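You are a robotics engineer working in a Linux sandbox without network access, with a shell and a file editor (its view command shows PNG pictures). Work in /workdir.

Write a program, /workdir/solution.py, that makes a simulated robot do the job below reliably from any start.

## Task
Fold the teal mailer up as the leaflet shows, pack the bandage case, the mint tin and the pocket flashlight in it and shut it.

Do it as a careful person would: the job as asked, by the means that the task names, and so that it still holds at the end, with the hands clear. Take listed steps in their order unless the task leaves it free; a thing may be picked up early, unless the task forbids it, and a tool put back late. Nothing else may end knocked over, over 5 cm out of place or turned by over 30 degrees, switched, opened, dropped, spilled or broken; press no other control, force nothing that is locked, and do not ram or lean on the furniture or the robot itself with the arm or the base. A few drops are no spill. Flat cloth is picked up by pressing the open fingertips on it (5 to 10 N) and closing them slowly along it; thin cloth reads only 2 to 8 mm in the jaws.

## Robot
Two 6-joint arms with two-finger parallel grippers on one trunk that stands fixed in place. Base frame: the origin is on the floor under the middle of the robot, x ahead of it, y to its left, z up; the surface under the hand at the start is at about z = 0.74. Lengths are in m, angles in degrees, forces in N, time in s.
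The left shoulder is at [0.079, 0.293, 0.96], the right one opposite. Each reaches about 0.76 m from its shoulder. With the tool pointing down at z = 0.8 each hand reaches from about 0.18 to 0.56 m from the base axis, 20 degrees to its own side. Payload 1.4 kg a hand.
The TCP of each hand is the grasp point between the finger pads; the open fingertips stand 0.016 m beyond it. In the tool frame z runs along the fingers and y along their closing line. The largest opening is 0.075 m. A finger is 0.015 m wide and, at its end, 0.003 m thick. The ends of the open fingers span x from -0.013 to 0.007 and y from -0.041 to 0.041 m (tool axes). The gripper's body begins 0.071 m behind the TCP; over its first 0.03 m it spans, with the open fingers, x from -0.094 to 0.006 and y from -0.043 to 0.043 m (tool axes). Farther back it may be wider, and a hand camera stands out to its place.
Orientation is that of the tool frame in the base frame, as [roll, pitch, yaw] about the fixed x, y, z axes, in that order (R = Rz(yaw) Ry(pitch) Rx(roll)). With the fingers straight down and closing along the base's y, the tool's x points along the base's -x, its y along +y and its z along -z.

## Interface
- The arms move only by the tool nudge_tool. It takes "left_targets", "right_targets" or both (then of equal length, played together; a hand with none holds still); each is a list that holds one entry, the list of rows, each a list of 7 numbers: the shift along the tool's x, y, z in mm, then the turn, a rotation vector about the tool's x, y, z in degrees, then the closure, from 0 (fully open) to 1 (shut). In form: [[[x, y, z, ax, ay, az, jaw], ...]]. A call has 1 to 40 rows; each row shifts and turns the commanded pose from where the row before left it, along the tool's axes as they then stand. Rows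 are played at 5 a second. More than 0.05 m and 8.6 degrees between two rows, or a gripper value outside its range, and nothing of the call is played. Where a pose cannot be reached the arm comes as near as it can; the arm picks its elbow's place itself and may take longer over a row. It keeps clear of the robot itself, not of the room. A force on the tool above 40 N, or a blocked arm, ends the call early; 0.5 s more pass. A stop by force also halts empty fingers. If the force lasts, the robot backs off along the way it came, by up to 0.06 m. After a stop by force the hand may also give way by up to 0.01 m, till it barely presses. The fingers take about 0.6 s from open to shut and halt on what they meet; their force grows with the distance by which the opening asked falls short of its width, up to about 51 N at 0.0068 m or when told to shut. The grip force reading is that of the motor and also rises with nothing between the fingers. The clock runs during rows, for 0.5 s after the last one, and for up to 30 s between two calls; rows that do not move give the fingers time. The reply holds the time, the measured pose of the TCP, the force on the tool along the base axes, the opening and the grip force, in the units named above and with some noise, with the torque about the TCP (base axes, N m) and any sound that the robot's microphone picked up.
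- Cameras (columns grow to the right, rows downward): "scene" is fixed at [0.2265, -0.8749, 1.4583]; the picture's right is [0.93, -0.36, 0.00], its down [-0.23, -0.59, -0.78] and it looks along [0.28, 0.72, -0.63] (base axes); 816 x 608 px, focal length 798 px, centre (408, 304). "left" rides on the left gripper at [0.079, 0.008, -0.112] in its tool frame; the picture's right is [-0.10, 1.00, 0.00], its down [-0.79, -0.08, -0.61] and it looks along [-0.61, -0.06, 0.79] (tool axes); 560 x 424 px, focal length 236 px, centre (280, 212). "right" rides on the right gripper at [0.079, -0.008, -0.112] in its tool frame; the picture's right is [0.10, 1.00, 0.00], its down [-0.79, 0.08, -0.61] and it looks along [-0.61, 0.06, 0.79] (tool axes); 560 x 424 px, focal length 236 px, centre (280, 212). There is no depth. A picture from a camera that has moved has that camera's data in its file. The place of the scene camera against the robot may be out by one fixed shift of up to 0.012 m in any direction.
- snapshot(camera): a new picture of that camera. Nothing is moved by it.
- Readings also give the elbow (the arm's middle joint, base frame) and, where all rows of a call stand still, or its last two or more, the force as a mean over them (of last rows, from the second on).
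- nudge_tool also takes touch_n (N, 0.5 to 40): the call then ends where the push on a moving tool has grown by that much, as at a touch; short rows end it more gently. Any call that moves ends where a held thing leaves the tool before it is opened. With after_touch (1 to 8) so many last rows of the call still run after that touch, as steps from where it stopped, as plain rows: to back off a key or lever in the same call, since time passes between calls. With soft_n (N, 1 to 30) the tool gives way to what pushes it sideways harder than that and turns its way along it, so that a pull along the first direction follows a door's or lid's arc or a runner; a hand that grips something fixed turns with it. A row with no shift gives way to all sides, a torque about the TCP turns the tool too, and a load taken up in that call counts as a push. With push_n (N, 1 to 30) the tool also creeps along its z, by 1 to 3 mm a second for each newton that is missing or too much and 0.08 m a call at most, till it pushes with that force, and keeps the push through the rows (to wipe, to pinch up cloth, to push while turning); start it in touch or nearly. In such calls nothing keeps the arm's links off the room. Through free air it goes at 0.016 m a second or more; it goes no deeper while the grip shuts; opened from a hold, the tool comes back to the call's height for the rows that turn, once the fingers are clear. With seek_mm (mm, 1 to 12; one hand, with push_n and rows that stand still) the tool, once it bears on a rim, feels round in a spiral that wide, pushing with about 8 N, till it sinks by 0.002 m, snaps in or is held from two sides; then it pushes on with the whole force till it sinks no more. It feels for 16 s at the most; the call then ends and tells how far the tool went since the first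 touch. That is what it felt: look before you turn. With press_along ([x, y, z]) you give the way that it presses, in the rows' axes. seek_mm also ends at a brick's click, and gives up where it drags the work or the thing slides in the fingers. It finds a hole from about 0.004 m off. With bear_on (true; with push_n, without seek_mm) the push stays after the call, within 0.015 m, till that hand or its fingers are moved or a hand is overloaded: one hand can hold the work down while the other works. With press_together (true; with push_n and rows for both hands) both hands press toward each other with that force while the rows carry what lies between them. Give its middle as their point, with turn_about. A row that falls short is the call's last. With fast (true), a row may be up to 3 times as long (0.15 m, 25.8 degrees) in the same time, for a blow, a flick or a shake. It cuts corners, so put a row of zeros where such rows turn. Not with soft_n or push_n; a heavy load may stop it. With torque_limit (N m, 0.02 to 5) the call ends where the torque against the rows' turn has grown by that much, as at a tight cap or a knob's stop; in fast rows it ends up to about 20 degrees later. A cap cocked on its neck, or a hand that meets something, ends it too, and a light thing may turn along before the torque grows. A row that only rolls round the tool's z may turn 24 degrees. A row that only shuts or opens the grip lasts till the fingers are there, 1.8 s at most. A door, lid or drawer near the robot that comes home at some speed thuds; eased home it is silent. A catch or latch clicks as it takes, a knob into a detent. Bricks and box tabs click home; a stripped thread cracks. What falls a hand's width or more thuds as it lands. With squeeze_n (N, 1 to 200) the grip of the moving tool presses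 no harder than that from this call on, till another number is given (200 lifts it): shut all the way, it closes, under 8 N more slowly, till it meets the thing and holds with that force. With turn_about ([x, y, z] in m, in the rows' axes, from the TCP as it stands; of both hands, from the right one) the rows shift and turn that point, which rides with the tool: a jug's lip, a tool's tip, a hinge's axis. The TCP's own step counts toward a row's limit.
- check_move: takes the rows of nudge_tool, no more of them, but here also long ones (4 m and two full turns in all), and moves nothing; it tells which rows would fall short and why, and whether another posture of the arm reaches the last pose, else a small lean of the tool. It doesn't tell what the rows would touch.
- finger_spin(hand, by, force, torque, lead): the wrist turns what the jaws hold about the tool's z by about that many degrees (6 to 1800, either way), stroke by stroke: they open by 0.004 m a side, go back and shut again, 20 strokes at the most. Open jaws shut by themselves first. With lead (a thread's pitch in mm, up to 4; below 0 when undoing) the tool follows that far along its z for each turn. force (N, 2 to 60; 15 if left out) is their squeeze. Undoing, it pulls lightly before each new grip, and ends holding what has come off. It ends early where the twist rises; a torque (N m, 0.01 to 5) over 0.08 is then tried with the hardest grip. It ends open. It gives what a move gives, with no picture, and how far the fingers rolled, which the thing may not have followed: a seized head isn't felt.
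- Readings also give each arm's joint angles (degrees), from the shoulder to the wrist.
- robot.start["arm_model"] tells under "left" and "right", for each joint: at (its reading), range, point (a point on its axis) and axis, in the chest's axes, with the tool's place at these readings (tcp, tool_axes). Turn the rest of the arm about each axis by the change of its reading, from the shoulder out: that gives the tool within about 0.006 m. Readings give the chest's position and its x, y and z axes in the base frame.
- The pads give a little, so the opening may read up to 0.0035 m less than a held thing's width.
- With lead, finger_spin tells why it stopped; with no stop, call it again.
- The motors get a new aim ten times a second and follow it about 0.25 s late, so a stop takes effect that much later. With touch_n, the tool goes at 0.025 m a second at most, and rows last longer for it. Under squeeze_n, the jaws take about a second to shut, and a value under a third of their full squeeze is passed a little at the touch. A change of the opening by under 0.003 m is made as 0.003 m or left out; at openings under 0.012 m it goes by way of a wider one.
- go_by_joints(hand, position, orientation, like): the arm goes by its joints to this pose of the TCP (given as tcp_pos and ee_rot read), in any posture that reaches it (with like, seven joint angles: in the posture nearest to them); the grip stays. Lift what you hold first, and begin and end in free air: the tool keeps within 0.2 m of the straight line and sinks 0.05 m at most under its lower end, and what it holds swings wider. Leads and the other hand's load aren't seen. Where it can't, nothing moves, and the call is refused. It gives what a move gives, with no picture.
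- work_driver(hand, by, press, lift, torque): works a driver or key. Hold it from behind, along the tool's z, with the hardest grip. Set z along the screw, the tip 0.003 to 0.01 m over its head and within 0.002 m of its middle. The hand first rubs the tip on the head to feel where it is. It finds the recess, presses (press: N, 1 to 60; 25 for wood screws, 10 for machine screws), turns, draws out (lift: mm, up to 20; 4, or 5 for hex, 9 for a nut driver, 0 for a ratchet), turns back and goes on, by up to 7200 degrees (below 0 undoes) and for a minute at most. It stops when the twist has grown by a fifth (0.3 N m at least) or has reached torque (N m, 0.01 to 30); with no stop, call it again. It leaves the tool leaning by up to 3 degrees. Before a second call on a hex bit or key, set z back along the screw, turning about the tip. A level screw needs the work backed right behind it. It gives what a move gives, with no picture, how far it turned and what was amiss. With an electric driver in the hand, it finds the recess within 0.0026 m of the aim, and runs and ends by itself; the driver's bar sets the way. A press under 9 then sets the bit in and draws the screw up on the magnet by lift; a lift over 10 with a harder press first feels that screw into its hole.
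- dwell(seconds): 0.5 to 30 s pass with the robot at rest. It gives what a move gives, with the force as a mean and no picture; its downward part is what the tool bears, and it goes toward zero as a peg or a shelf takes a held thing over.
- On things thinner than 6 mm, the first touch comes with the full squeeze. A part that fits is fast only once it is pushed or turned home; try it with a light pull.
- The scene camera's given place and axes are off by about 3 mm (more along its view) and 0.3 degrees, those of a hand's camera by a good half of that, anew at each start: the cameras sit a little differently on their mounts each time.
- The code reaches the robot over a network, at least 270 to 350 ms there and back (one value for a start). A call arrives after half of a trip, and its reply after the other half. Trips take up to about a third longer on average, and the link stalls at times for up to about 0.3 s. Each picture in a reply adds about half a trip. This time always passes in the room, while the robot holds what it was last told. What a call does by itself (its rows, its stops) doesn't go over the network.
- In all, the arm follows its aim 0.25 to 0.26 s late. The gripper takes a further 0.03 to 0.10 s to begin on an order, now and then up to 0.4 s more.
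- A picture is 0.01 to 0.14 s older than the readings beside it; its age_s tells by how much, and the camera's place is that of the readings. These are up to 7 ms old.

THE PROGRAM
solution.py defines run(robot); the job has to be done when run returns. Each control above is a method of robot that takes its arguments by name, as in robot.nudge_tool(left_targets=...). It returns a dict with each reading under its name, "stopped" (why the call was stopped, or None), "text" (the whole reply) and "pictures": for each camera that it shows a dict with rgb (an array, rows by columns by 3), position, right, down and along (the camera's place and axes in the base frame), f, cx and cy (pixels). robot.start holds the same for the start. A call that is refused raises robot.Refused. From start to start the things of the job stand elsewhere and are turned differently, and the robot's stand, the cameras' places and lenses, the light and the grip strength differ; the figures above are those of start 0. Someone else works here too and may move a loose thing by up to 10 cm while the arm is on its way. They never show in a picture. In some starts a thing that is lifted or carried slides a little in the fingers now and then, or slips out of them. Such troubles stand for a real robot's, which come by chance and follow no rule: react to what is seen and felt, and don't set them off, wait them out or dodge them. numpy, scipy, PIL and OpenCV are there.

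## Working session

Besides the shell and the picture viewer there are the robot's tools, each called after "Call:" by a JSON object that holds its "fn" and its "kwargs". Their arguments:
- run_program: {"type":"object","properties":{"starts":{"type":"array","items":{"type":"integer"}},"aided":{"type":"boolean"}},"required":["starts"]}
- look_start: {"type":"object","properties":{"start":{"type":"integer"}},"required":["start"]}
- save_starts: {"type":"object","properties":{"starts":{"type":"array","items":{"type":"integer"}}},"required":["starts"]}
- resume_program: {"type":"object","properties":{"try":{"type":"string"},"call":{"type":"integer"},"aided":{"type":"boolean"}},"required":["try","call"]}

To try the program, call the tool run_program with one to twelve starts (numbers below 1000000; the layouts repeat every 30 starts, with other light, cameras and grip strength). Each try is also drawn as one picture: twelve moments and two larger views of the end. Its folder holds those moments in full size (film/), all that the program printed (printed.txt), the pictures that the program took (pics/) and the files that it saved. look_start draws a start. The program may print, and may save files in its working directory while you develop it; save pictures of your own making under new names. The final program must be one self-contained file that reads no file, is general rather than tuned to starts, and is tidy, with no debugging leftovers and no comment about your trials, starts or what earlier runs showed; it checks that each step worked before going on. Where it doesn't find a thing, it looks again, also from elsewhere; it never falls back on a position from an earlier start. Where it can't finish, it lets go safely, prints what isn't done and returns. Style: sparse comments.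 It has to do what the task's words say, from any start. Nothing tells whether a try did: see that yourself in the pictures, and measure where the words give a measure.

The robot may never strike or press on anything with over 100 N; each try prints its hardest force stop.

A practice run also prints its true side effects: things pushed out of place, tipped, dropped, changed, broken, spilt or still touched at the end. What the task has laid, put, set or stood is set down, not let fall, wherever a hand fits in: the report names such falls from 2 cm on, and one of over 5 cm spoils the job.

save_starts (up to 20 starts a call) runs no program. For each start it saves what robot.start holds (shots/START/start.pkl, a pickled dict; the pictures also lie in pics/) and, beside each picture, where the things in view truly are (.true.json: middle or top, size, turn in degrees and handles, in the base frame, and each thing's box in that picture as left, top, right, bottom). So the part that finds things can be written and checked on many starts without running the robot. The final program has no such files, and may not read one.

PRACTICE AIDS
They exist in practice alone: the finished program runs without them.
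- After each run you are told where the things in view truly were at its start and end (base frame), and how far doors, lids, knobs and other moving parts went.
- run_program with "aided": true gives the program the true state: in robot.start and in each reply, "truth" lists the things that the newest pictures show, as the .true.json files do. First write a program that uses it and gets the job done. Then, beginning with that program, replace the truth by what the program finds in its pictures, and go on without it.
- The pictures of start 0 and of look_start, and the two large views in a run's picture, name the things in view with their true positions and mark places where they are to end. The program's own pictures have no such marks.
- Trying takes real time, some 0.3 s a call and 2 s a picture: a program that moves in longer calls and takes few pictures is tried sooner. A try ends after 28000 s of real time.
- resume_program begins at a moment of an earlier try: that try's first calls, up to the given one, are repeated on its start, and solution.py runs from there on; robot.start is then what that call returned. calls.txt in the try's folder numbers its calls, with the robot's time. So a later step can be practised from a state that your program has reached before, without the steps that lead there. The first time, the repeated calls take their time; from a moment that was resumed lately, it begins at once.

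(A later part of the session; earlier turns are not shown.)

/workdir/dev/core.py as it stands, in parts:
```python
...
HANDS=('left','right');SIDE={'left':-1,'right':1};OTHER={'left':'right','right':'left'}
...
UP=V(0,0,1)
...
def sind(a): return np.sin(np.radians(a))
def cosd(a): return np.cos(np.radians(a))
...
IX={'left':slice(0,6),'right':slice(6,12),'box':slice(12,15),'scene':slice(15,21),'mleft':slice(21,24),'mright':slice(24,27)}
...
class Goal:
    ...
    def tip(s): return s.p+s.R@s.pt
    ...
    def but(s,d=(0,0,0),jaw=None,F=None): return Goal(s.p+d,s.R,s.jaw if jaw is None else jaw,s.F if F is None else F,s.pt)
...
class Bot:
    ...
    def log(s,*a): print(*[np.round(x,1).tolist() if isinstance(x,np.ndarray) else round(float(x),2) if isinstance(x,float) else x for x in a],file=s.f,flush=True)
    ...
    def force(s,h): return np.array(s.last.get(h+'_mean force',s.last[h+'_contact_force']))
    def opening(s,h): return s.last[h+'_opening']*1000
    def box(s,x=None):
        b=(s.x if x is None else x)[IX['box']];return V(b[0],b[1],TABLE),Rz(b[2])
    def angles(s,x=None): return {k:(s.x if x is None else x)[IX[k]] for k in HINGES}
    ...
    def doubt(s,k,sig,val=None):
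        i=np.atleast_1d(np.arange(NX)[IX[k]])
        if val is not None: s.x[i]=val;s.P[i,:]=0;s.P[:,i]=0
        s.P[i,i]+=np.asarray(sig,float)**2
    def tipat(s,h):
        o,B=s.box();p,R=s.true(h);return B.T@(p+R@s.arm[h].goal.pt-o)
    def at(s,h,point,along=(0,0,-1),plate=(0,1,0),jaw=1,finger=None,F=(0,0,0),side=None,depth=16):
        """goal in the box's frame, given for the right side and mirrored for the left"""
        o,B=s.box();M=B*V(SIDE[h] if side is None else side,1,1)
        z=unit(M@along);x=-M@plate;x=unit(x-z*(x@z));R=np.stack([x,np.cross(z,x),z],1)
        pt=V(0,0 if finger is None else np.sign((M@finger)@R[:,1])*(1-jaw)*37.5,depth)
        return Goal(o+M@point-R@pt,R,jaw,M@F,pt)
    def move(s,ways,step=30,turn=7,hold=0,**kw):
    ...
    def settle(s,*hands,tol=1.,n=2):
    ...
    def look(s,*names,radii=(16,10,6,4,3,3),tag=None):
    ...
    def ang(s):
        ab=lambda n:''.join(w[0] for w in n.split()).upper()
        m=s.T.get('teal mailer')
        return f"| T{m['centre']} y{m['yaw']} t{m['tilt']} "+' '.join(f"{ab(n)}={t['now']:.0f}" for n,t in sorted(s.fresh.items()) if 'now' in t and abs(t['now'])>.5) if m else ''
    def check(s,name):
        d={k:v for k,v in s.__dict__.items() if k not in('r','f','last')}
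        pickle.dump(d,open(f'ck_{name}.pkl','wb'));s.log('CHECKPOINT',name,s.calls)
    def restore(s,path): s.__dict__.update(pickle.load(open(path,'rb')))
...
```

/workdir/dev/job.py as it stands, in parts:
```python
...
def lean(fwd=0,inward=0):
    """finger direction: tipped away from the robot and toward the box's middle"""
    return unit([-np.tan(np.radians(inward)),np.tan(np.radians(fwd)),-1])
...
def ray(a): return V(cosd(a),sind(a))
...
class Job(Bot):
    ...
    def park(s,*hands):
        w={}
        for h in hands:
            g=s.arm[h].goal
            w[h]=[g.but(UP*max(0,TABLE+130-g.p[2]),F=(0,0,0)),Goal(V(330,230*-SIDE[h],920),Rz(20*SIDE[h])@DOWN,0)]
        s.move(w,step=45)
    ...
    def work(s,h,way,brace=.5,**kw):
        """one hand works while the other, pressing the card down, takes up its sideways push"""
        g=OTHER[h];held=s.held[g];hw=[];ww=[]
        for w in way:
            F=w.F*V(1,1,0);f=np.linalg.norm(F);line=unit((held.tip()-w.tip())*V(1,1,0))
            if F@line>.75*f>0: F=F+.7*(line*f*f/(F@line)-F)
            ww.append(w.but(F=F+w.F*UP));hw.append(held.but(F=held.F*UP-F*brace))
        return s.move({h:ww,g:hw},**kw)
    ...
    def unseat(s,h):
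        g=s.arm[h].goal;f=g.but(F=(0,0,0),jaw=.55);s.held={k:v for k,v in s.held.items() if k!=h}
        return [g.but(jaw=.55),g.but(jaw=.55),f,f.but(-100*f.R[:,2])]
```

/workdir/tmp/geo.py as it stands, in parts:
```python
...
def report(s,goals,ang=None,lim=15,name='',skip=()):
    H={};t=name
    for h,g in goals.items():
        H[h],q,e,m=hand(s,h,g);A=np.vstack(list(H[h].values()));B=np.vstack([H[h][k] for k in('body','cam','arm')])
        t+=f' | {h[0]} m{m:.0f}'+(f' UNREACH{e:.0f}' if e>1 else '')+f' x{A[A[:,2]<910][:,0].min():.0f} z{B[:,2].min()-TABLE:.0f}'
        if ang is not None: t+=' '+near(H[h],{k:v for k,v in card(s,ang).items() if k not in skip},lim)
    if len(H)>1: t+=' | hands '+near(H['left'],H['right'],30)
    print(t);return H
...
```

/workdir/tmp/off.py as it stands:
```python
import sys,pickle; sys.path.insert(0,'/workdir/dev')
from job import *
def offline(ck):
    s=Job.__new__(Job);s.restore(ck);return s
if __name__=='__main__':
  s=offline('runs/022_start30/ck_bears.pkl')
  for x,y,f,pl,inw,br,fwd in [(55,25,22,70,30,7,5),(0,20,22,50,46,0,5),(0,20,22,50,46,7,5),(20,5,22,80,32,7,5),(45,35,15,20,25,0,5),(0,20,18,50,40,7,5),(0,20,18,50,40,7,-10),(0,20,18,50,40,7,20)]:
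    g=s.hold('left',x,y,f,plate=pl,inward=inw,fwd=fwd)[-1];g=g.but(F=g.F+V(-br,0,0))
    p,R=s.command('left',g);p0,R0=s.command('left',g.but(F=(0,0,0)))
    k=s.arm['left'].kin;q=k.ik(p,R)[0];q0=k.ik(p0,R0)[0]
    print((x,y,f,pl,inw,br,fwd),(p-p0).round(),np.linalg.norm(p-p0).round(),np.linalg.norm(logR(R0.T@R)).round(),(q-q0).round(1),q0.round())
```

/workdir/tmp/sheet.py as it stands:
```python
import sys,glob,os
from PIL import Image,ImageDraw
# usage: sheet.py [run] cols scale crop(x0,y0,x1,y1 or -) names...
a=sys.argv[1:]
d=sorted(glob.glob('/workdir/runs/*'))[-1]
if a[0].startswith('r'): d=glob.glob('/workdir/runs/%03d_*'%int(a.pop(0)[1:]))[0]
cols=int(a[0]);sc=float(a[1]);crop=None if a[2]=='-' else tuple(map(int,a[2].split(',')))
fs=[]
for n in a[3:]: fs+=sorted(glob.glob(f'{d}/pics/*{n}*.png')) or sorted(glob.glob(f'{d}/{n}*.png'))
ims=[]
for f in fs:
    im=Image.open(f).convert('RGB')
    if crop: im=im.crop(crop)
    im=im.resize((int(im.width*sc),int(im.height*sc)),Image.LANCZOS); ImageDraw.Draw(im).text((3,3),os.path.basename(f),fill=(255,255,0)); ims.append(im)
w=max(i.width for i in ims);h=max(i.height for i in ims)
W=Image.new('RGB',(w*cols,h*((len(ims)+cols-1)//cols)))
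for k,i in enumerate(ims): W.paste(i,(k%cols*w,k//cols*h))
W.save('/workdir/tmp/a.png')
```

```bash
cd /workdir; python3 - <<'E'
s=open('dev/job.py').read()
s+='''    def wallgrip(s,h,jaw=1,out=0,F=0): return s.at(h,V(100,-12,54)-lean(55)*out,lean(55),(0,1,0),jaw,F=(0,0,-F))
    def take_wall(s,h):
        s.move({h:[s.wallgrip(h,.55,90).but(UP*30),s.wallgrip(h,.55,70)]},step=45);s.look('scene',h,tag='wall')
        s.move({h:[s.wallgrip(h,.55,50),s.wallgrip(h,.55)]});s.settle(h,tol=2.5)
        s.move({h:[s.wallgrip(h)]},hold=2,squeeze_n=30)
        s.held={**s.held,h:s.wallgrip(h,F=10)};s.move({h:[s.held[h]]});s.log('  wall',s.tipat(h),s.opening(h),s.force(h),s.ang())
    def wingway(s,h,dip=30):
        lid=s.x[IX['lid']]+s.x[IX['back']]-90;Y=61.5-53*sind(lid)
        def W(x,y,gap,F=(0,0),z=125): return s.at(h,(x,y,z),(-cosd(dip),0,-sind(dip)),(0,0,1),1-gap/75,(0,-1,0),(F[0],F[1],0))
        def A(b,r=42):
            e,n=ray(-b),ray(90-b);p=V(92.2,Y)+r*e+n*(1.3+5*max(0,cosd(b)))
            return W(*p,np.interp(b,(0,60,110),(12,50,50)) if b<110 else Y+np.interp(b,(110,140),(8,1.3))-p[1],-n*3*V(1,b<100)*min(1,b/15))
        go=[W(175,Y+22,12,z=190),W(150,Y+22,12),W(134,Y+16,12)]+[A(b) for b in range(0,166,15)]
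        return go,W(51,Y-3.7,0),[A(150),A(135),W(72,Y-42,56),W(150,Y-42,56),W(175,Y-42,56,z=190)]
    def wing(s,h):
        n='wing'+h[0].upper();go,flat,back=s.wingway(h)
        s.move({h:[s.arm[h].goal.but(UP*30),go[0]]},step=45);s.look('scene',h,tag=n)
        go,flat,back=s.wingway(h)
        s.move({h:go[1:3]})
        for u in (go[3:7],go[7:11],go[11:]): s.work(h,u,step=15);s.log('  in',s.tipat(h),s.opening(h),s.ang())
        s.work(h,[flat],hold=3,squeeze_n=30);s.log('  flat',s.tipat(h),s.opening(h),s.ang())
        s.work(h,back);s.log('  free',s.ang());s.doubt(n,4,92);s.doubt('lid',4)
    def tuckgrip(s,h,t,jaw=1,out=0,F=(0,0,0),lid=0):
        e=V(0,-sind(t+lid),cosd(t+lid))
        return s.at(h,V(72+out,61.5-119.4*sind(lid),72.3+119.4*cosd(lid))+e*36,(-1,0,0),-e,jaw,F=F)
    def tuck(s,h):
        def G(t,jaw=1,out=0,F=(0,0,0)): return s.tuckgrip(h,t,jaw,out,F,lid)
        lid=s.x[IX['lid']];s.move({h:[G(0,.4,90)]},step=45);s.look('scene',h,tag='tuck');lid=s.x[IX['lid']]+s.x[IX['back']]-90
        s.move({h:[G(0,.4,40),G(0,.4)]});s.settle(h,tol=2.5)
        s.move({h:[G(0)]},hold=2,squeeze_n=200);s.log('  pinch',s.tipat(h),s.opening(h),s.ang())
        s.move({h:[G(t,F=(0,.8*min(1,t/15),-5)) for t in range(0,113,8)]},turn=8.2,hold=1);s.log('  rolled',s.tipat(h),s.opening(h),s.ang())
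        s.move({h:[G(t,F=(0,0,-4)) for t in range(104,55,-8)]+[G(56,.7),G(56,.7),G(56,.7,70)]},turn=8.2);s.log('  free',s.ang());s.doubt('tuck',6,56);s.doubt('lid',5)
    def lidway(s,h,lid0,t0,X=30):
        H=V(61.5,72.3)
        def d(a): return V(-sind(a),cosd(a))
        def ontuck(l,t,r): return H+119.4*d(l)+r*d(l+t)+2.5*d(l+t-90)
        def onlid(l,off=0): return H+97*d(l)+(1.5+off)*d(l-90)
        def G(p,tilt,gap,F=(0,0),finger=-1): return s.at(h,(X,*p),(0,sind(tilt),-cosd(tilt)),(-1,0,0),1-gap/75,(0,finger,0),(0,*F))
        def both(p,q,F): v=q-p;return G(p,np.degrees(np.arctan2(v[1],v[0])),np.linalg.norm(v),F)
        p=ontuck(lid0,t0,40);go=[G(p+(0,70),0,70),G(p+(0,12),0,70)]
        for u in np.linspace(0,1,6):
            l,t=lid0+(30-lid0)*u,t0+(112-t0)*min(1,1.3*u);go.append(G(ontuck(l,t,40),10*u,70-14*u,(0,-4*min(1,4*u))))
        for l in (38,46,54,60,66,71): go.append(both(ontuck(l,115,np.interp(l,(38,60),(38,33))),onlid(l),(0,-3.5)))
        go+=[G(onlid(l),tilt,gap,(0,-F),1) for l,tilt,gap,F in((73,42,62,4),(78,38,75,5),(84,34,75,6),(90,30,75,8),(90,30,75,14))]
        return go,[G(onlid(90),30,75,finger=1),G(onlid(90,70),30,75,finger=1)]
    def shut(s,h):
        go,off=s.lidway(h,s.x[IX['lid']],s.x[IX['tuck']])
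        s.move({h:[s.arm[h].goal.but(UP*70),go[0]]},step=45);s.look('scene',h,tag='shut')
        go,off=s.lidway(h,s.x[IX['lid']]+s.x[IX['back']]-90,s.x[IX['tuck']])
        for u in (go[1:5],go[5:8],go[8:10],go[10:12],go[12:14],go[14:16],go[16:]): s.move({h:u},step=12,hold=1);s.log('  in',s.tipat(h),s.opening(h),s.force(h),s.ang())
        s.move({h:off});s.log('  free',s.ang());s.doubt('lid',2,90);s.doubt('tuck',1,90)
'''
open('dev/job.py','w').write(s)
E
cat > tmp/t1.py <<'E'
from geo import *
s=offline('runs/048_start30/ck_closed.pkl');s.x[IX['back']]=90
o,B=s.box();A=s.angles()
def rep(h,g,A,o2={},skip=()): report(s,{h:g,**o2},A,name=f'{(B.T@(g.tip()-o)).round()} gap{(1-g.jaw)*75:.0f}',skip=skip,lim=10)
rep('left',s.wallgrip('left'),dict(A,wingL=92))
go,flat,back=s.wingway('right')
for g in go[::3]+[flat]+back[2:]: rep('right',g,A,skip=('wingR',))
A.update(wingL=92,wingR=92)
for t in (0,40,80,112): rep('right',s.tuckgrip('right',t),A,skip=('tuck',))
go,off=s.lidway('right',0,56)
for g in go[::2]: rep('right',g,A,skip=('tuck','lid','wingL','wingR'))
E
python3 tmp/t1.py
```

```text
[-100.  -12.   54.] gap0 | l m35 x236 z44 f+/fearL 0, f-/fearL 0, f+/outerL 0, f-/innerL 0, f-/topL 1, f+/topL 1, f-/outerL 3, f+/innerL 3, f+/front 9, f-/front 9
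[175.  83. 190.] gap12 | r m18 x476 z166 
[134.  68. 125.] gap12 | r m28 x441 z101 
[125.  35. 125.] gap40 | r m29 x423 z101 
[ 93.  19. 125.] gap50 | r m30 x409 z101 f-/lid 8
[ 63.  31. 125.] gap33 | r m31 x419 z101 f-/lid 2, f-/tuck 3, body/tuck 9
[ 51.  58. 125.] gap0 | r m32 x430 z101 f-/lid 0, body/tuck 1, f+/tuck 3, f-/tuck 3, f+/lid 3
[ 72.  19. 125.] gap56 | r m31 x410 z101 
[150.  19. 125.] gap56 | r m28 x406 z101 
[175.  19. 190.] gap56 | r m24 x434 z166 
[ 72.  62. 228.] gap0 | r m-48 x431 z113 
[ 72.  38. 219.] gap0 | r m-22 x372 z112 f+/lid 10, f-/lid 10
[ 72.  26. 198.] gap0 | r m5 x415 z139 f-/wingR 9, f+/lid 10, f-/lid 10
[ 72.  28. 178.] gap0 | r m5 x340 z124 f-/wingR 1, f+/wingR 6, f-/lid 8, f+/lid 9Traceback (most recent call last):
  File "/workdir/tmp/t1.py", line 11, in <module>
    for g in go[::2]: rep('right',g,A,skip=('tuck','lid','wingL','wingR'))
                      ~~~^^^^^^^^^^^^^^^^^^^^^^^^^^^^^^^^^^^^^^^^^^^^^^^^^
  File "/workdir/tmp/t1.py", line 4, in rep
    def rep(h,g,A,o2={},skip=()): report(s,{h:g,**o2},A,name=f'{(B.T@(g.tip()-o)).round()} gap{(1-g.jaw)*75:.0f}',skip=skip,lim=10)
                                  ~~~~~~^^^^^^^^^^^^^^^^^^^^^^^^^^^^^^^^^^^^^^^^^^^^^^^^^^^^^^^^^^^^^^^^^^^^^^^^^^^^^^^^^^^^^^^^^^^
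  File "/workdir/tmp/geo.py", line 44, in report
    t+=f' | {h[0]} m{m:.0f}'+(f' UNREACH{e:.0f}' if e>1 else '')+f' x{A[A[:,2]<910][:,0].min():.0f} z{B[:,2].min()-TABLE:.0f}'
                                                                      ~~~~~~~~~~~~~~~~~~~~~~^^
    return umr_minimum(a, axis, None, out, keepdims, initial, where)
ValueError: zero-size array to reduction operation minimum which has no identity
```

```bash
cd /workdir && sed -i "s/x{A\[A\[:,2\]<910\]\[:,0\].min():.0f}/x{A[A[:,2]<910][:,0].min(initial=999):.0f}/" tmp/geo.py && cat > tmp/t2.py <<'E'
from geo import *
s=offline('runs/048_start30/ck_closed.pkl');s.x[IX['back']]=90
o,B=s.box();A=s.angles();h='right'
for dip in (0,20):
  q=s.arm[h].q
  for t in list(range(0,181,30))+[0]+list(range(0,-181,-30)):
    e=V(0,-sind(t),cosd(t));g=s.at(h,V(72,61.5,191.7)+e*30,V(-cosd(dip),0,0)-e*sind(dip),e,1)
    if t==0: q=s.arm[h].q
    q,er=s.arm[h].kin.ik(g.p,g.R,q,clip=False);print(dip,t,q.round(),round(er))
print(s.arm[h].kin.lim.T)
E
python3 tmp/t2.py; python3 tmp/t1.py | tail -10
```

```text
0 0 [  4.  32. 117. -59.   7.   0.] 0
0 30 [  5.  28. 127. -65.   8. -30.] 0
0 60 [  6.  30. 135. -75.   9. -60.] 0
0 90 [  6.  37. 137. -84.   9. -90.] 0
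0 120 [   6.   47.  133.  -90.    9. -120.] 0
0 150 [   5.   55.  124.  -89.    8. -150.] 0
0 180 [   4.   60.  113.  -83.    7. -180.] 0
0 0 [  4.  32. 117. -59.   7.   0.] 0
0 0 [  4.  32. 117. -59.   7.   0.] 0
0 -30 [  4.  39. 107. -56.   7.  30.] 0
0 -60 [  3.  47.  99. -56.   6.  60.] 0
0 -90 [  3.  55.  95. -60.   6.  90.] 0
0 -120 [  3.  59.  97. -66.   6. 120.] 0
0 -150 [  4.  61. 104. -75.   7. 150.] 0
0 -180 [  4.  60. 113. -83.   7. 180.] 0
20 0 [  8.  27.  92.  34.  23. -60.] 0
20 30 [ 10.  12. 122.  -6.  29. -66.] 0
20 60 [ 12.  12. 143. -47.  34. -76.] 0
20 90 [ 13.  34. 150. -93.  36. -90.] 0
20 120 [  12.   59.  138. -125.   34. -104.] 0
20 150 [  10.   76.  114. -138.   29. -114.] 0
20 180 [   8.   89.   82. -143.   23. -120.] 0
20 0 [  8.  27.  92.  34.  23. -60.] 0
20 0 [  8.  27.  92.  34.  23. -60.] 0
20 -30 [  6.  54.  49.  80.  17. -61.] 0
20 -60 [  5.  81.   9. 115.  12. -54.] 28
20 -90 [  5.  88.   9. 121.   6. -39.] 47
20 -120 [  6. 121. -39.  57. -13.  71.] 0
20 -150 [  6. 124. -39.  92. -17.  61.] 0
20 -180 [  8. 133. -49. 123. -23.  60.] 0
[[-148.  -88.    2.  -88.    2. -118.]
 [ 173.  118.  175.   88.  178.  118.]]
[ 30.  30. 286.] gap70 | r m-12 UNREACH69 x999 z355 
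[ 30.  30. 216.] gap70 | r m-7 UNREACH39 x999 z303 
[ 30.  -3. 187.] gap64 | r m-4 x999 z273 
[ 30. -17. 154.] gap59 | r m17 x398 z239 
[ 30. -31. 134.] gap38 | r m45 x359 z202 
[ 30. -44. 109.] gap35 | r m57 x300 z163 
[ 30. -50.  88.] gap34 | r m47 x269 z127 
[ 30. -31. 102.] gap62 | r m52 x251 z117 
[ 30. -35.  84.] gap75 | r m59 x253 z111 
[ 30. -35.  74.] gap75 | r m62 x258 z109 
```

```bash
cd /workdir && python3 - <<'E'
s=open('dev/job.py').read()
s=s.replace("def wingway(s,h,dip=30):","def wingway(s,h,dip=20):")
s=s.replace("V(72+out,61.5-119.4*sind(lid),72.3+119.4*cosd(lid))+e*36,(-1,0,0),-e,jaw,F=F)","V(73+out,61.5-119.4*sind(lid),72.3+119.4*cosd(lid))+e*19,(-1,0,0),e,jaw,F=F)")
i=s.index("        p=ontuck(lid0,t0,40);go=");j=s.index("        go+=[G(onlid(l),tilt")
s=s[:i]+'''        p=ontuck(lid0,t0,40);go=[G(p+(-30,50),40,40),G(p+(-2,12),30,40)]
        for u in np.linspace(0,1,6):
            l,t=lid0+(36-lid0)*u,t0+(85-t0)*min(1,1.3*u);go.append(G(ontuck(l,t,40),28-20*u,40+22*u,V(-1+u,-3.5)*min(1,4*u)))
        for l,t in ((42,92),(47,106),(53,115),(60,115),(66,115),(71,115)): go.append(both(ontuck(l,t,np.interp(l,(42,60),(40,33))),onlid(l),(0,-3.5)))
'''+s[j:]
open('dev/job.py','w').write(s)
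E
python3 tmp/t1.py | tail -23; cat > solution.py <<'E'
import sys; sys.path.insert(0,'/workdir/dev')
from job import *
def run(robot):
    s=Job(robot);s.restore('/workdir/runs/048_start30/ck_closed.pkl');s.doubt('back',1,89.5);s.doubt('front',1,89.5);s.doubt('box',(4,4,2))
    s.take_wall('left');s.wing('right');s.move({'left':s.unseat('left')});s.park('left');s.check('wingR')
    s.take_wall('right');s.wing('left');s.move({'right':s.unseat('right')});s.park(*HANDS);s.look('scene',*HANDS,tag='end');s.log(s.ang());s.check('wings')
E
```

```text
[175.  83. 190.] gap12 | r m14 x475 z139 
[134.  68. 125.] gap12 | r m18 x440 z74 
[125.  35. 125.] gap40 | r m18 x422 z74 
[ 93.  19. 125.] gap50 | r m20 x409 z74 f-/lid 8
[ 63.  31. 125.] gap33 | r m21 x418 z74 f-/lid 2, f-/tuck 3
[ 51.  58. 125.] gap0 | r m22 x429 z74 f-/lid 0, f+/lid 3, f+/tuck 3, f-/tuck 3
[ 72.  19. 125.] gap56 | r m21 x410 z74 
[150.  19. 125.] gap56 | r m18 x406 z74 
[175.  19. 190.] gap56 | r m18 x433 z139 
[ 73.  61. 211.] gap0 | r m5 x454 z111 
[ 73.  49. 206.] gap0 | r m6 x485 z118 
[ 73.  43. 195.] gap0 | r m7 x356 z152 f+/wingR 10
[ 73.  44. 185.] gap0 | r m2 x302 z110 f+/wingR 2, f-/wingR 6, f+/lid 10
[ 30.  -0. 266.] gap40 | r m34 x999 z318 
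[ 30.  30. 216.] gap40 | r m28 x999 z282 
[ 30.  -8. 194.] gap49 | r m24 x999 z269 
[ 30. -34. 163.] gap58 | r m22 x382 z245 
[ 30. -49. 135.] gap48 | r m31 x354 z216 
[ 30. -44. 110.] gap36 | r m57 x301 z163 
[ 30. -50.  88.] gap34 | r m47 x269 z127 
[ 30. -31. 102.] gap62 | r m52 x251 z117 
[ 30. -35.  84.] gap75 | r m59 x253 z111 
[ 30. -35.  74.] gap75 | r m62 x258 z109 
```

Call:
{"fn": "resume_program", "kwargs": {"try": "048_start30", "call": 156, "aided": true}}

```text
start 30: the program ran to its end; ended at 388 s after 37 calls; force stops 0; side effects: none; picture: runs/049_start30/film.png
truly, at the start (base frame, m): teal mailer middle [0.404, -0.029, 0.741], turned -96.0 degrees; bandage case middle [0.353, 0.296, 0.748], turned 60.0 degrees; teal mailer inside top [0.408, -0.029, 0.743], turned -96.0 degrees; mint tin middle [0.558, 0.266, 0.748], turned 144.0 degrees; pocket flashlight middle [0.424, -0.342, 0.748], turned -22.0 degrees; teal mailer left front ear middle [0.323, 0.108, 0.741], turned to -0.0 degrees (shut 90.0, open 0.0); teal mailer right front ear middle [0.295, -0.145, 0.741], turned to -0.0 degrees (shut 90.0, open 0.0); teal mailer front wall middle [0.308, -0.018, 0.741], turned to 0.0 degrees (shut 90.0, open 0.0); teal mailer right outer wall middle [0.389, -0.167, 0.741], turned to 0.0 degrees (shut 90.0, open 0.0); teal mailer left outer wall middle [0.42, 0.109, 0.741], turned to 0.0 degrees (shut 90.0, open 0.0); teal mailer left wall top middle [0.424, 0.148, 0.741], turned to 0.0 degrees (shut 90.0, open 0.0); teal mailer right wall top middle [0.385, -0.206, 0.741], turned to 0.0 degrees (shut 90.0, open 0.0); teal mailer left inner wall middle [0.428, 0.186, 0.741], turned to 0.0 degrees (shut 90.0,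 open 0.0); teal mailer right inner wall middle [0.38, -0.244, 0.741], turned to 0.0 degrees (shut 90.0, open 0.0); teal mailer right back ear middle [0.485, -0.166, 0.741], turned to 0.0 degrees (shut 90.0, open 0.0); teal mailer back wall middle [0.501, -0.04, 0.741], turned to -0.0 degrees (shut 90.0, open 0.0)
truly, at the end (base frame, m): teal mailer middle [0.341, 0.016, 0.741], turned -60.0 degrees; bandage case middle [0.353, 0.296, 0.748], turned 60.0 degrees; teal mailer inside top [0.344, 0.018, 0.743], turned -60.0 degrees; mint tin middle [0.558, 0.266, 0.748], turned 144.0 degrees; pocket flashlight middle [0.424, -0.342, 0.748], turned -22.0 degrees; teal mailer left lid wing middle [0.333, 0.148, 0.873], turned to 1.5 degrees (shut 90.0, open 0.0); teal mailer left wall top middle [0.292, 0.103, 0.813], turned to 89.3 degrees (shut 90.0, open 0.0); teal mailer left outer wall middle [0.29, 0.106, 0.777], turned to 89.6 degrees (shut 90.0, open 0.0); teal mailer left inner wall middle [0.293, 0.1, 0.778], turned to 90.1 degrees (shut 90.0, open 0.0); teal mailer right wall top middle [0.39, -0.071, 0.813], turned to 80.4 degrees (shut 90.0, open 0.0); teal mailer right front ear middle [0.36, -0.088, 0.776], turned to 89.6 degrees (shut 90.0, open 0.0); teal mailer tuck flap middle [0.39, 0.044, 0.964], turned to -0.0 degrees (shut 90.0, open 0.0); teal mailer right lid wing middle [0.414, -0.047, 0.872], turned to 93.0 degrees (shut 90.0, open 0.0); teal mailer lid middle [0.392, 0.045, 0.872], turned to 1.3 degrees (shut 90.0, open 0.0); teal mailer right outer wall middle [0.392, -0.074, 0.777], turned to 89.7 degrees (shut 90.0, open 0.0); teal mailer right inner wall middle [0.388, -0.068, 0.779], turned to 98.9 degrees (shut 90.0, open 0.0)
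truly, parts that move: teal mailer left front ear turns from 90 (shut) to 0 (open) degrees: -0 at the start, -0 to 90.1 on the way, 89.5 at the end; teal mailer right front ear turns from 90 (shut) to 0 (open) degrees: -0 at the start, -0 to 89.6 on the way, 89.6 at the end; teal mailer front wall turns from 90 (shut) to 0 (open) degrees: 0 at the start, 0 to 89.4 on the way, 89.1 at the end; teal mailer right outer wall turns from 90 (shut) to 0 (open) degrees: 0 at the start, 0 to 89.9 on the way, 89.7 at the end; teal mailer left outer wall turns from 90 (shut) to 0 (open) degrees: 0 at the start, 0 to 90.4 on the way, 89.6 at the end; teal mailer left wall top turns from 90 (shut) to 0 (open) degrees: 0 at the start, 0 to 91.5 on the way, 89.3 at the end; teal mailer right wall top turns from 90 (shut) to 0 (open) degrees: 0 at the start, 0 to 80.6 on the way, 80.4 at the end; teal mailer left inner wall turns from 90 (shut) to 0 (open) degrees: 0 at the start, 0 to 131.7 on the way, 90.1 at the end
```

```bash
cd /workdir && cat > tmp/lg <<'E'
#!/bin/bash
d=$(ls -d /workdir/runs/*|tail -1); cat $d/log.txt | cut -c1-330 | sed -E 's/, 0.74[12]\]/]/;s/ t0 / /;/settle/d' | sed -E "$1"
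E
tmp/lg 's/ [LR](IW|OW|WT|BE|FE)=[0-9]+//g;s/ (outer|top|inner|fear|bear)[LR]=[0-9]+//g;s/ [BF]W=(89|90)//g'; python3 tmp/sheet.py 4 0.6 - film/
```

```text
look wall [(222, 305), (108, 222)] med 0.29 box [425.9, -13.4, -93.8] front=89 back=89
  wall [-100.9, -10.5, 51.4] 8.9 [-5.1, 1.3, 13.7] | T[0.416, -0.012] y-94.0 LLW=-1
look wingR [(219, 296), (174, 222)] med 0.36 box [425.4, -13.9, -93.9] front=90 back=89
  in [126.5, 38.1, 125.3] 40.8 | T[0.414, -0.013] y-95.0 BW=91 LLW=-1 RLW=24
  in [79.4, 15.6, 125.7] 49.7 | T[0.414, -0.013, 0.743] y-95.0 t1 LLW=-1 RLW=105
  in [52.5, 48.7, 127.1] 13.0 | T[0.415, -0.013] y-94.0 LLW=-1 RLW=165
  flat [52.6, 58.2, 127.1] 7.0 | T[0.415, -0.013] y-94.0 t1 LLW=-1 RLW=172
  free | T[0.415, -0.013] y-94.0 LLW=-1 RLW=93
EXTRA left hand out of reach, approached as far as the arm can row 10 (row 10: the arm would meet the robot's body; short by 0.007 m and 0.0 degrees)
STOP None
CHECKPOINT wingR 173
EXTRA right hand out of reach, approached as far as the arm can row 14 (row 14: the arm would meet the robot's body; short by 0.014 m and 0.0 degrees)
STOP None
look wall [(2, 285), (11, 224)] med 0.09 box [425.3, -14.0, -93.9] front=90 back=89 wingR=92
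EXTRA right hand out of reach, approached as far as the arm can row 1 (row 1: the arm would meet the robot's body; short by 0.028 m and 1.0 degrees)
STOP None
EXTRA right hand out of reach, approached as far as the arm can row 1 (row 1: the arm would meet the robot's body; short by 0.029 m and 1.0 degrees)
STOP None
EXTRA right hand out of reach, approached as far as the arm can row 1 (row 1: the arm would meet the robot's body; short by 0.035 m and 4.0 degrees)
STOP None
  wall [105.8, -86.3, 120.8] 18.9 [0.2, -1.0, -0.5] | T[0.382, 0.003] y-90.0 LLW=-1 L=-1 RLW=93
LIMIT left 0.01 [-1.7, 58.3, 44.5, 95.1, 19.9, -104.7] [520.7, 154.9, 930.0]
look wingL [(3, 286), (9, 250)] med 0.48 box [425.3, -14.1, -93.9] front=90 back=89 wingR=92
EXTRA right hand out of reach, approached as far as the arm can row 1 (row 1: the arm would meet the robot's body; short by 0.023 m and 3.0 degrees)
STOP None
  in [-136.6, 73.6, 121.1] 11.9 | T[0.382, 0.003] y-90.0 LLW=-1 L=-1 RLW=93
EXTRA right hand out of reach, approached as far as the arm can row 1 (row 1: the arm would meet the robot's body; short by 0.021 m and 2.0 degrees)
STOP None
  in [-133.0, 65.6, 122.1] 17.0 | T[0.382, 0.003] y-90.0 LLW=-1 L=-1 RLW=93
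EXTRA right hand out of reach, approached as far as the arm can row 1 (row 1: the arm would meet the robot's body; short by 0.021 m and 2.0 degrees)
STOP None
  in [-122.0, 58.6, 121.7] 21.1 | T[0.382, 0.003] y-90.0 LLW=-1 L=-1 RLW=93
EXTRA right hand out of reach, approached as far as the arm can row 1 (row 1: the arm would meet the robot's body; short by 0.035 m and 4.0 degrees)
STOP None
  flat [-103.5, 56.5, 125.1] 15.9 | T[0.382, 0.003] y-90.0 LLW=-1 L=-1 RLW=93
EXTRA right hand out of reach, approached as far as the arm can row 1 (row 1: the arm would meet the robot's body; short by 0.034 m and 4.0 degrees)
STOP None
  free | T[0.381, 0.003] y-90.0 LLW=-1 L=-1 RLW=93
look end [(4, 288), (8, 243), (4, 243)] med 0.38 box [425.3, -14.1, -93.9] front=90 back=89 wingR=92 wingL=92
| T[0.341, 0.016] y-60.0 LLW=2 L=1 RLW=93
CHECKPOINT wings 193
```

View /workdir/tmp/a.png

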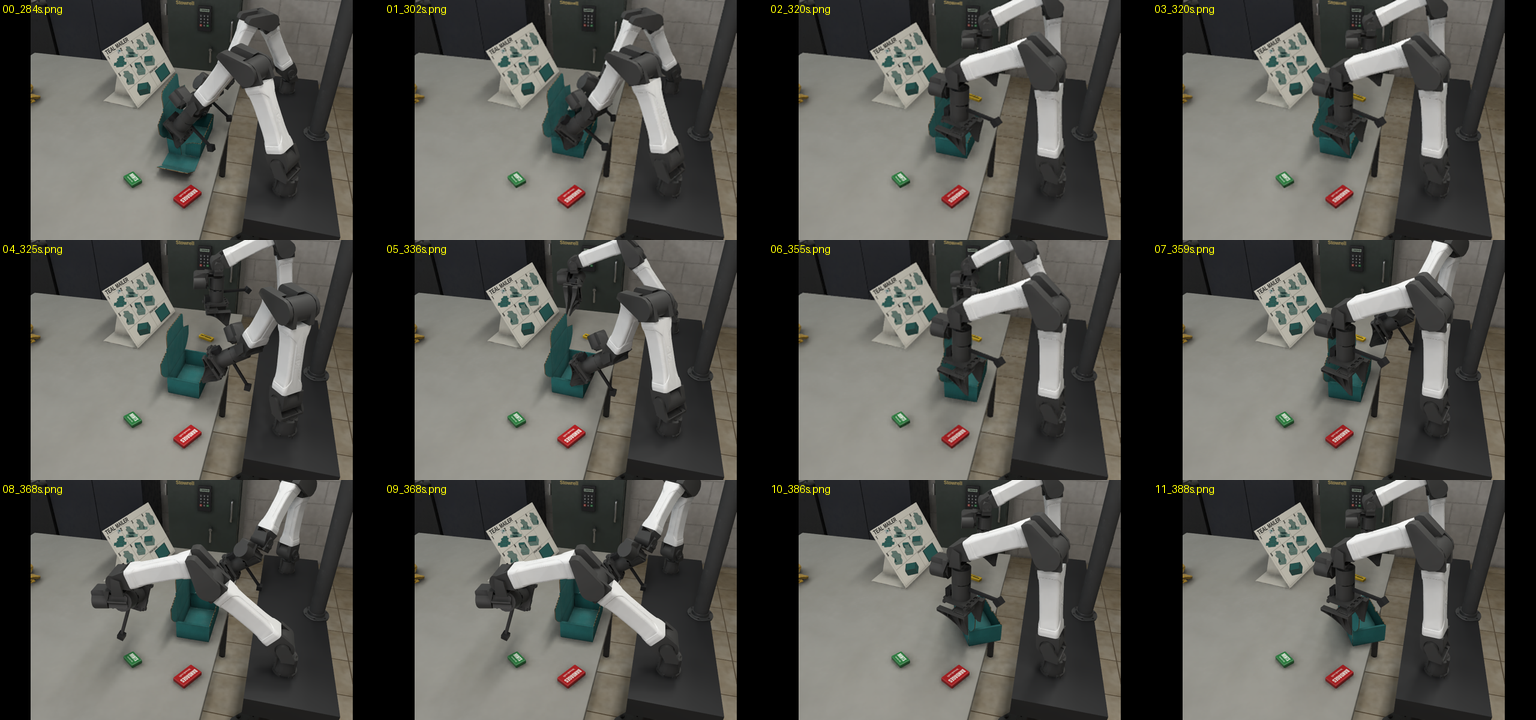

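```bash
cd /workdir; wc -l dev/*.py; cat solution.py; ls tmp | head -80
```

```text
  174 dev/core.py
  220 dev/job.py
  117 dev/lib0.py
  124 dev/vis.py
  635 total
import sys; sys.path.insert(0,'/workdir/dev')
from job import *
def run(robot):
    s=Job(robot);s.restore('/workdir/runs/048_start30/ck_closed.pkl');s.doubt('back',1,89.5);s.doubt('front',1,89.5);s.doubt('box',(4,4,2))
    s.take_wall('left');s.wing('right');s.move({'left':s.unseat('left')});s.park('left');s.check('wingR')
    s.take_wall('right');s.wing('left');s.move({'right':s.unseat('right')});s.park(*HANDS);s.look('scene',*HANDS,tag='end');s.log(s.ang());s.check('wings')
a.png
cal1.pkl
cal1.py
cal2.py
geo.py
gv.py
gv2.py
job_hook.py
lg
m0.png
m12.png
m18.png
m24.png
m6.png
mont.py
off.py
reach.py
rec.py
rect.py
sheet.py
stiff.py
stiff2.py
t1.py
t2.py
```

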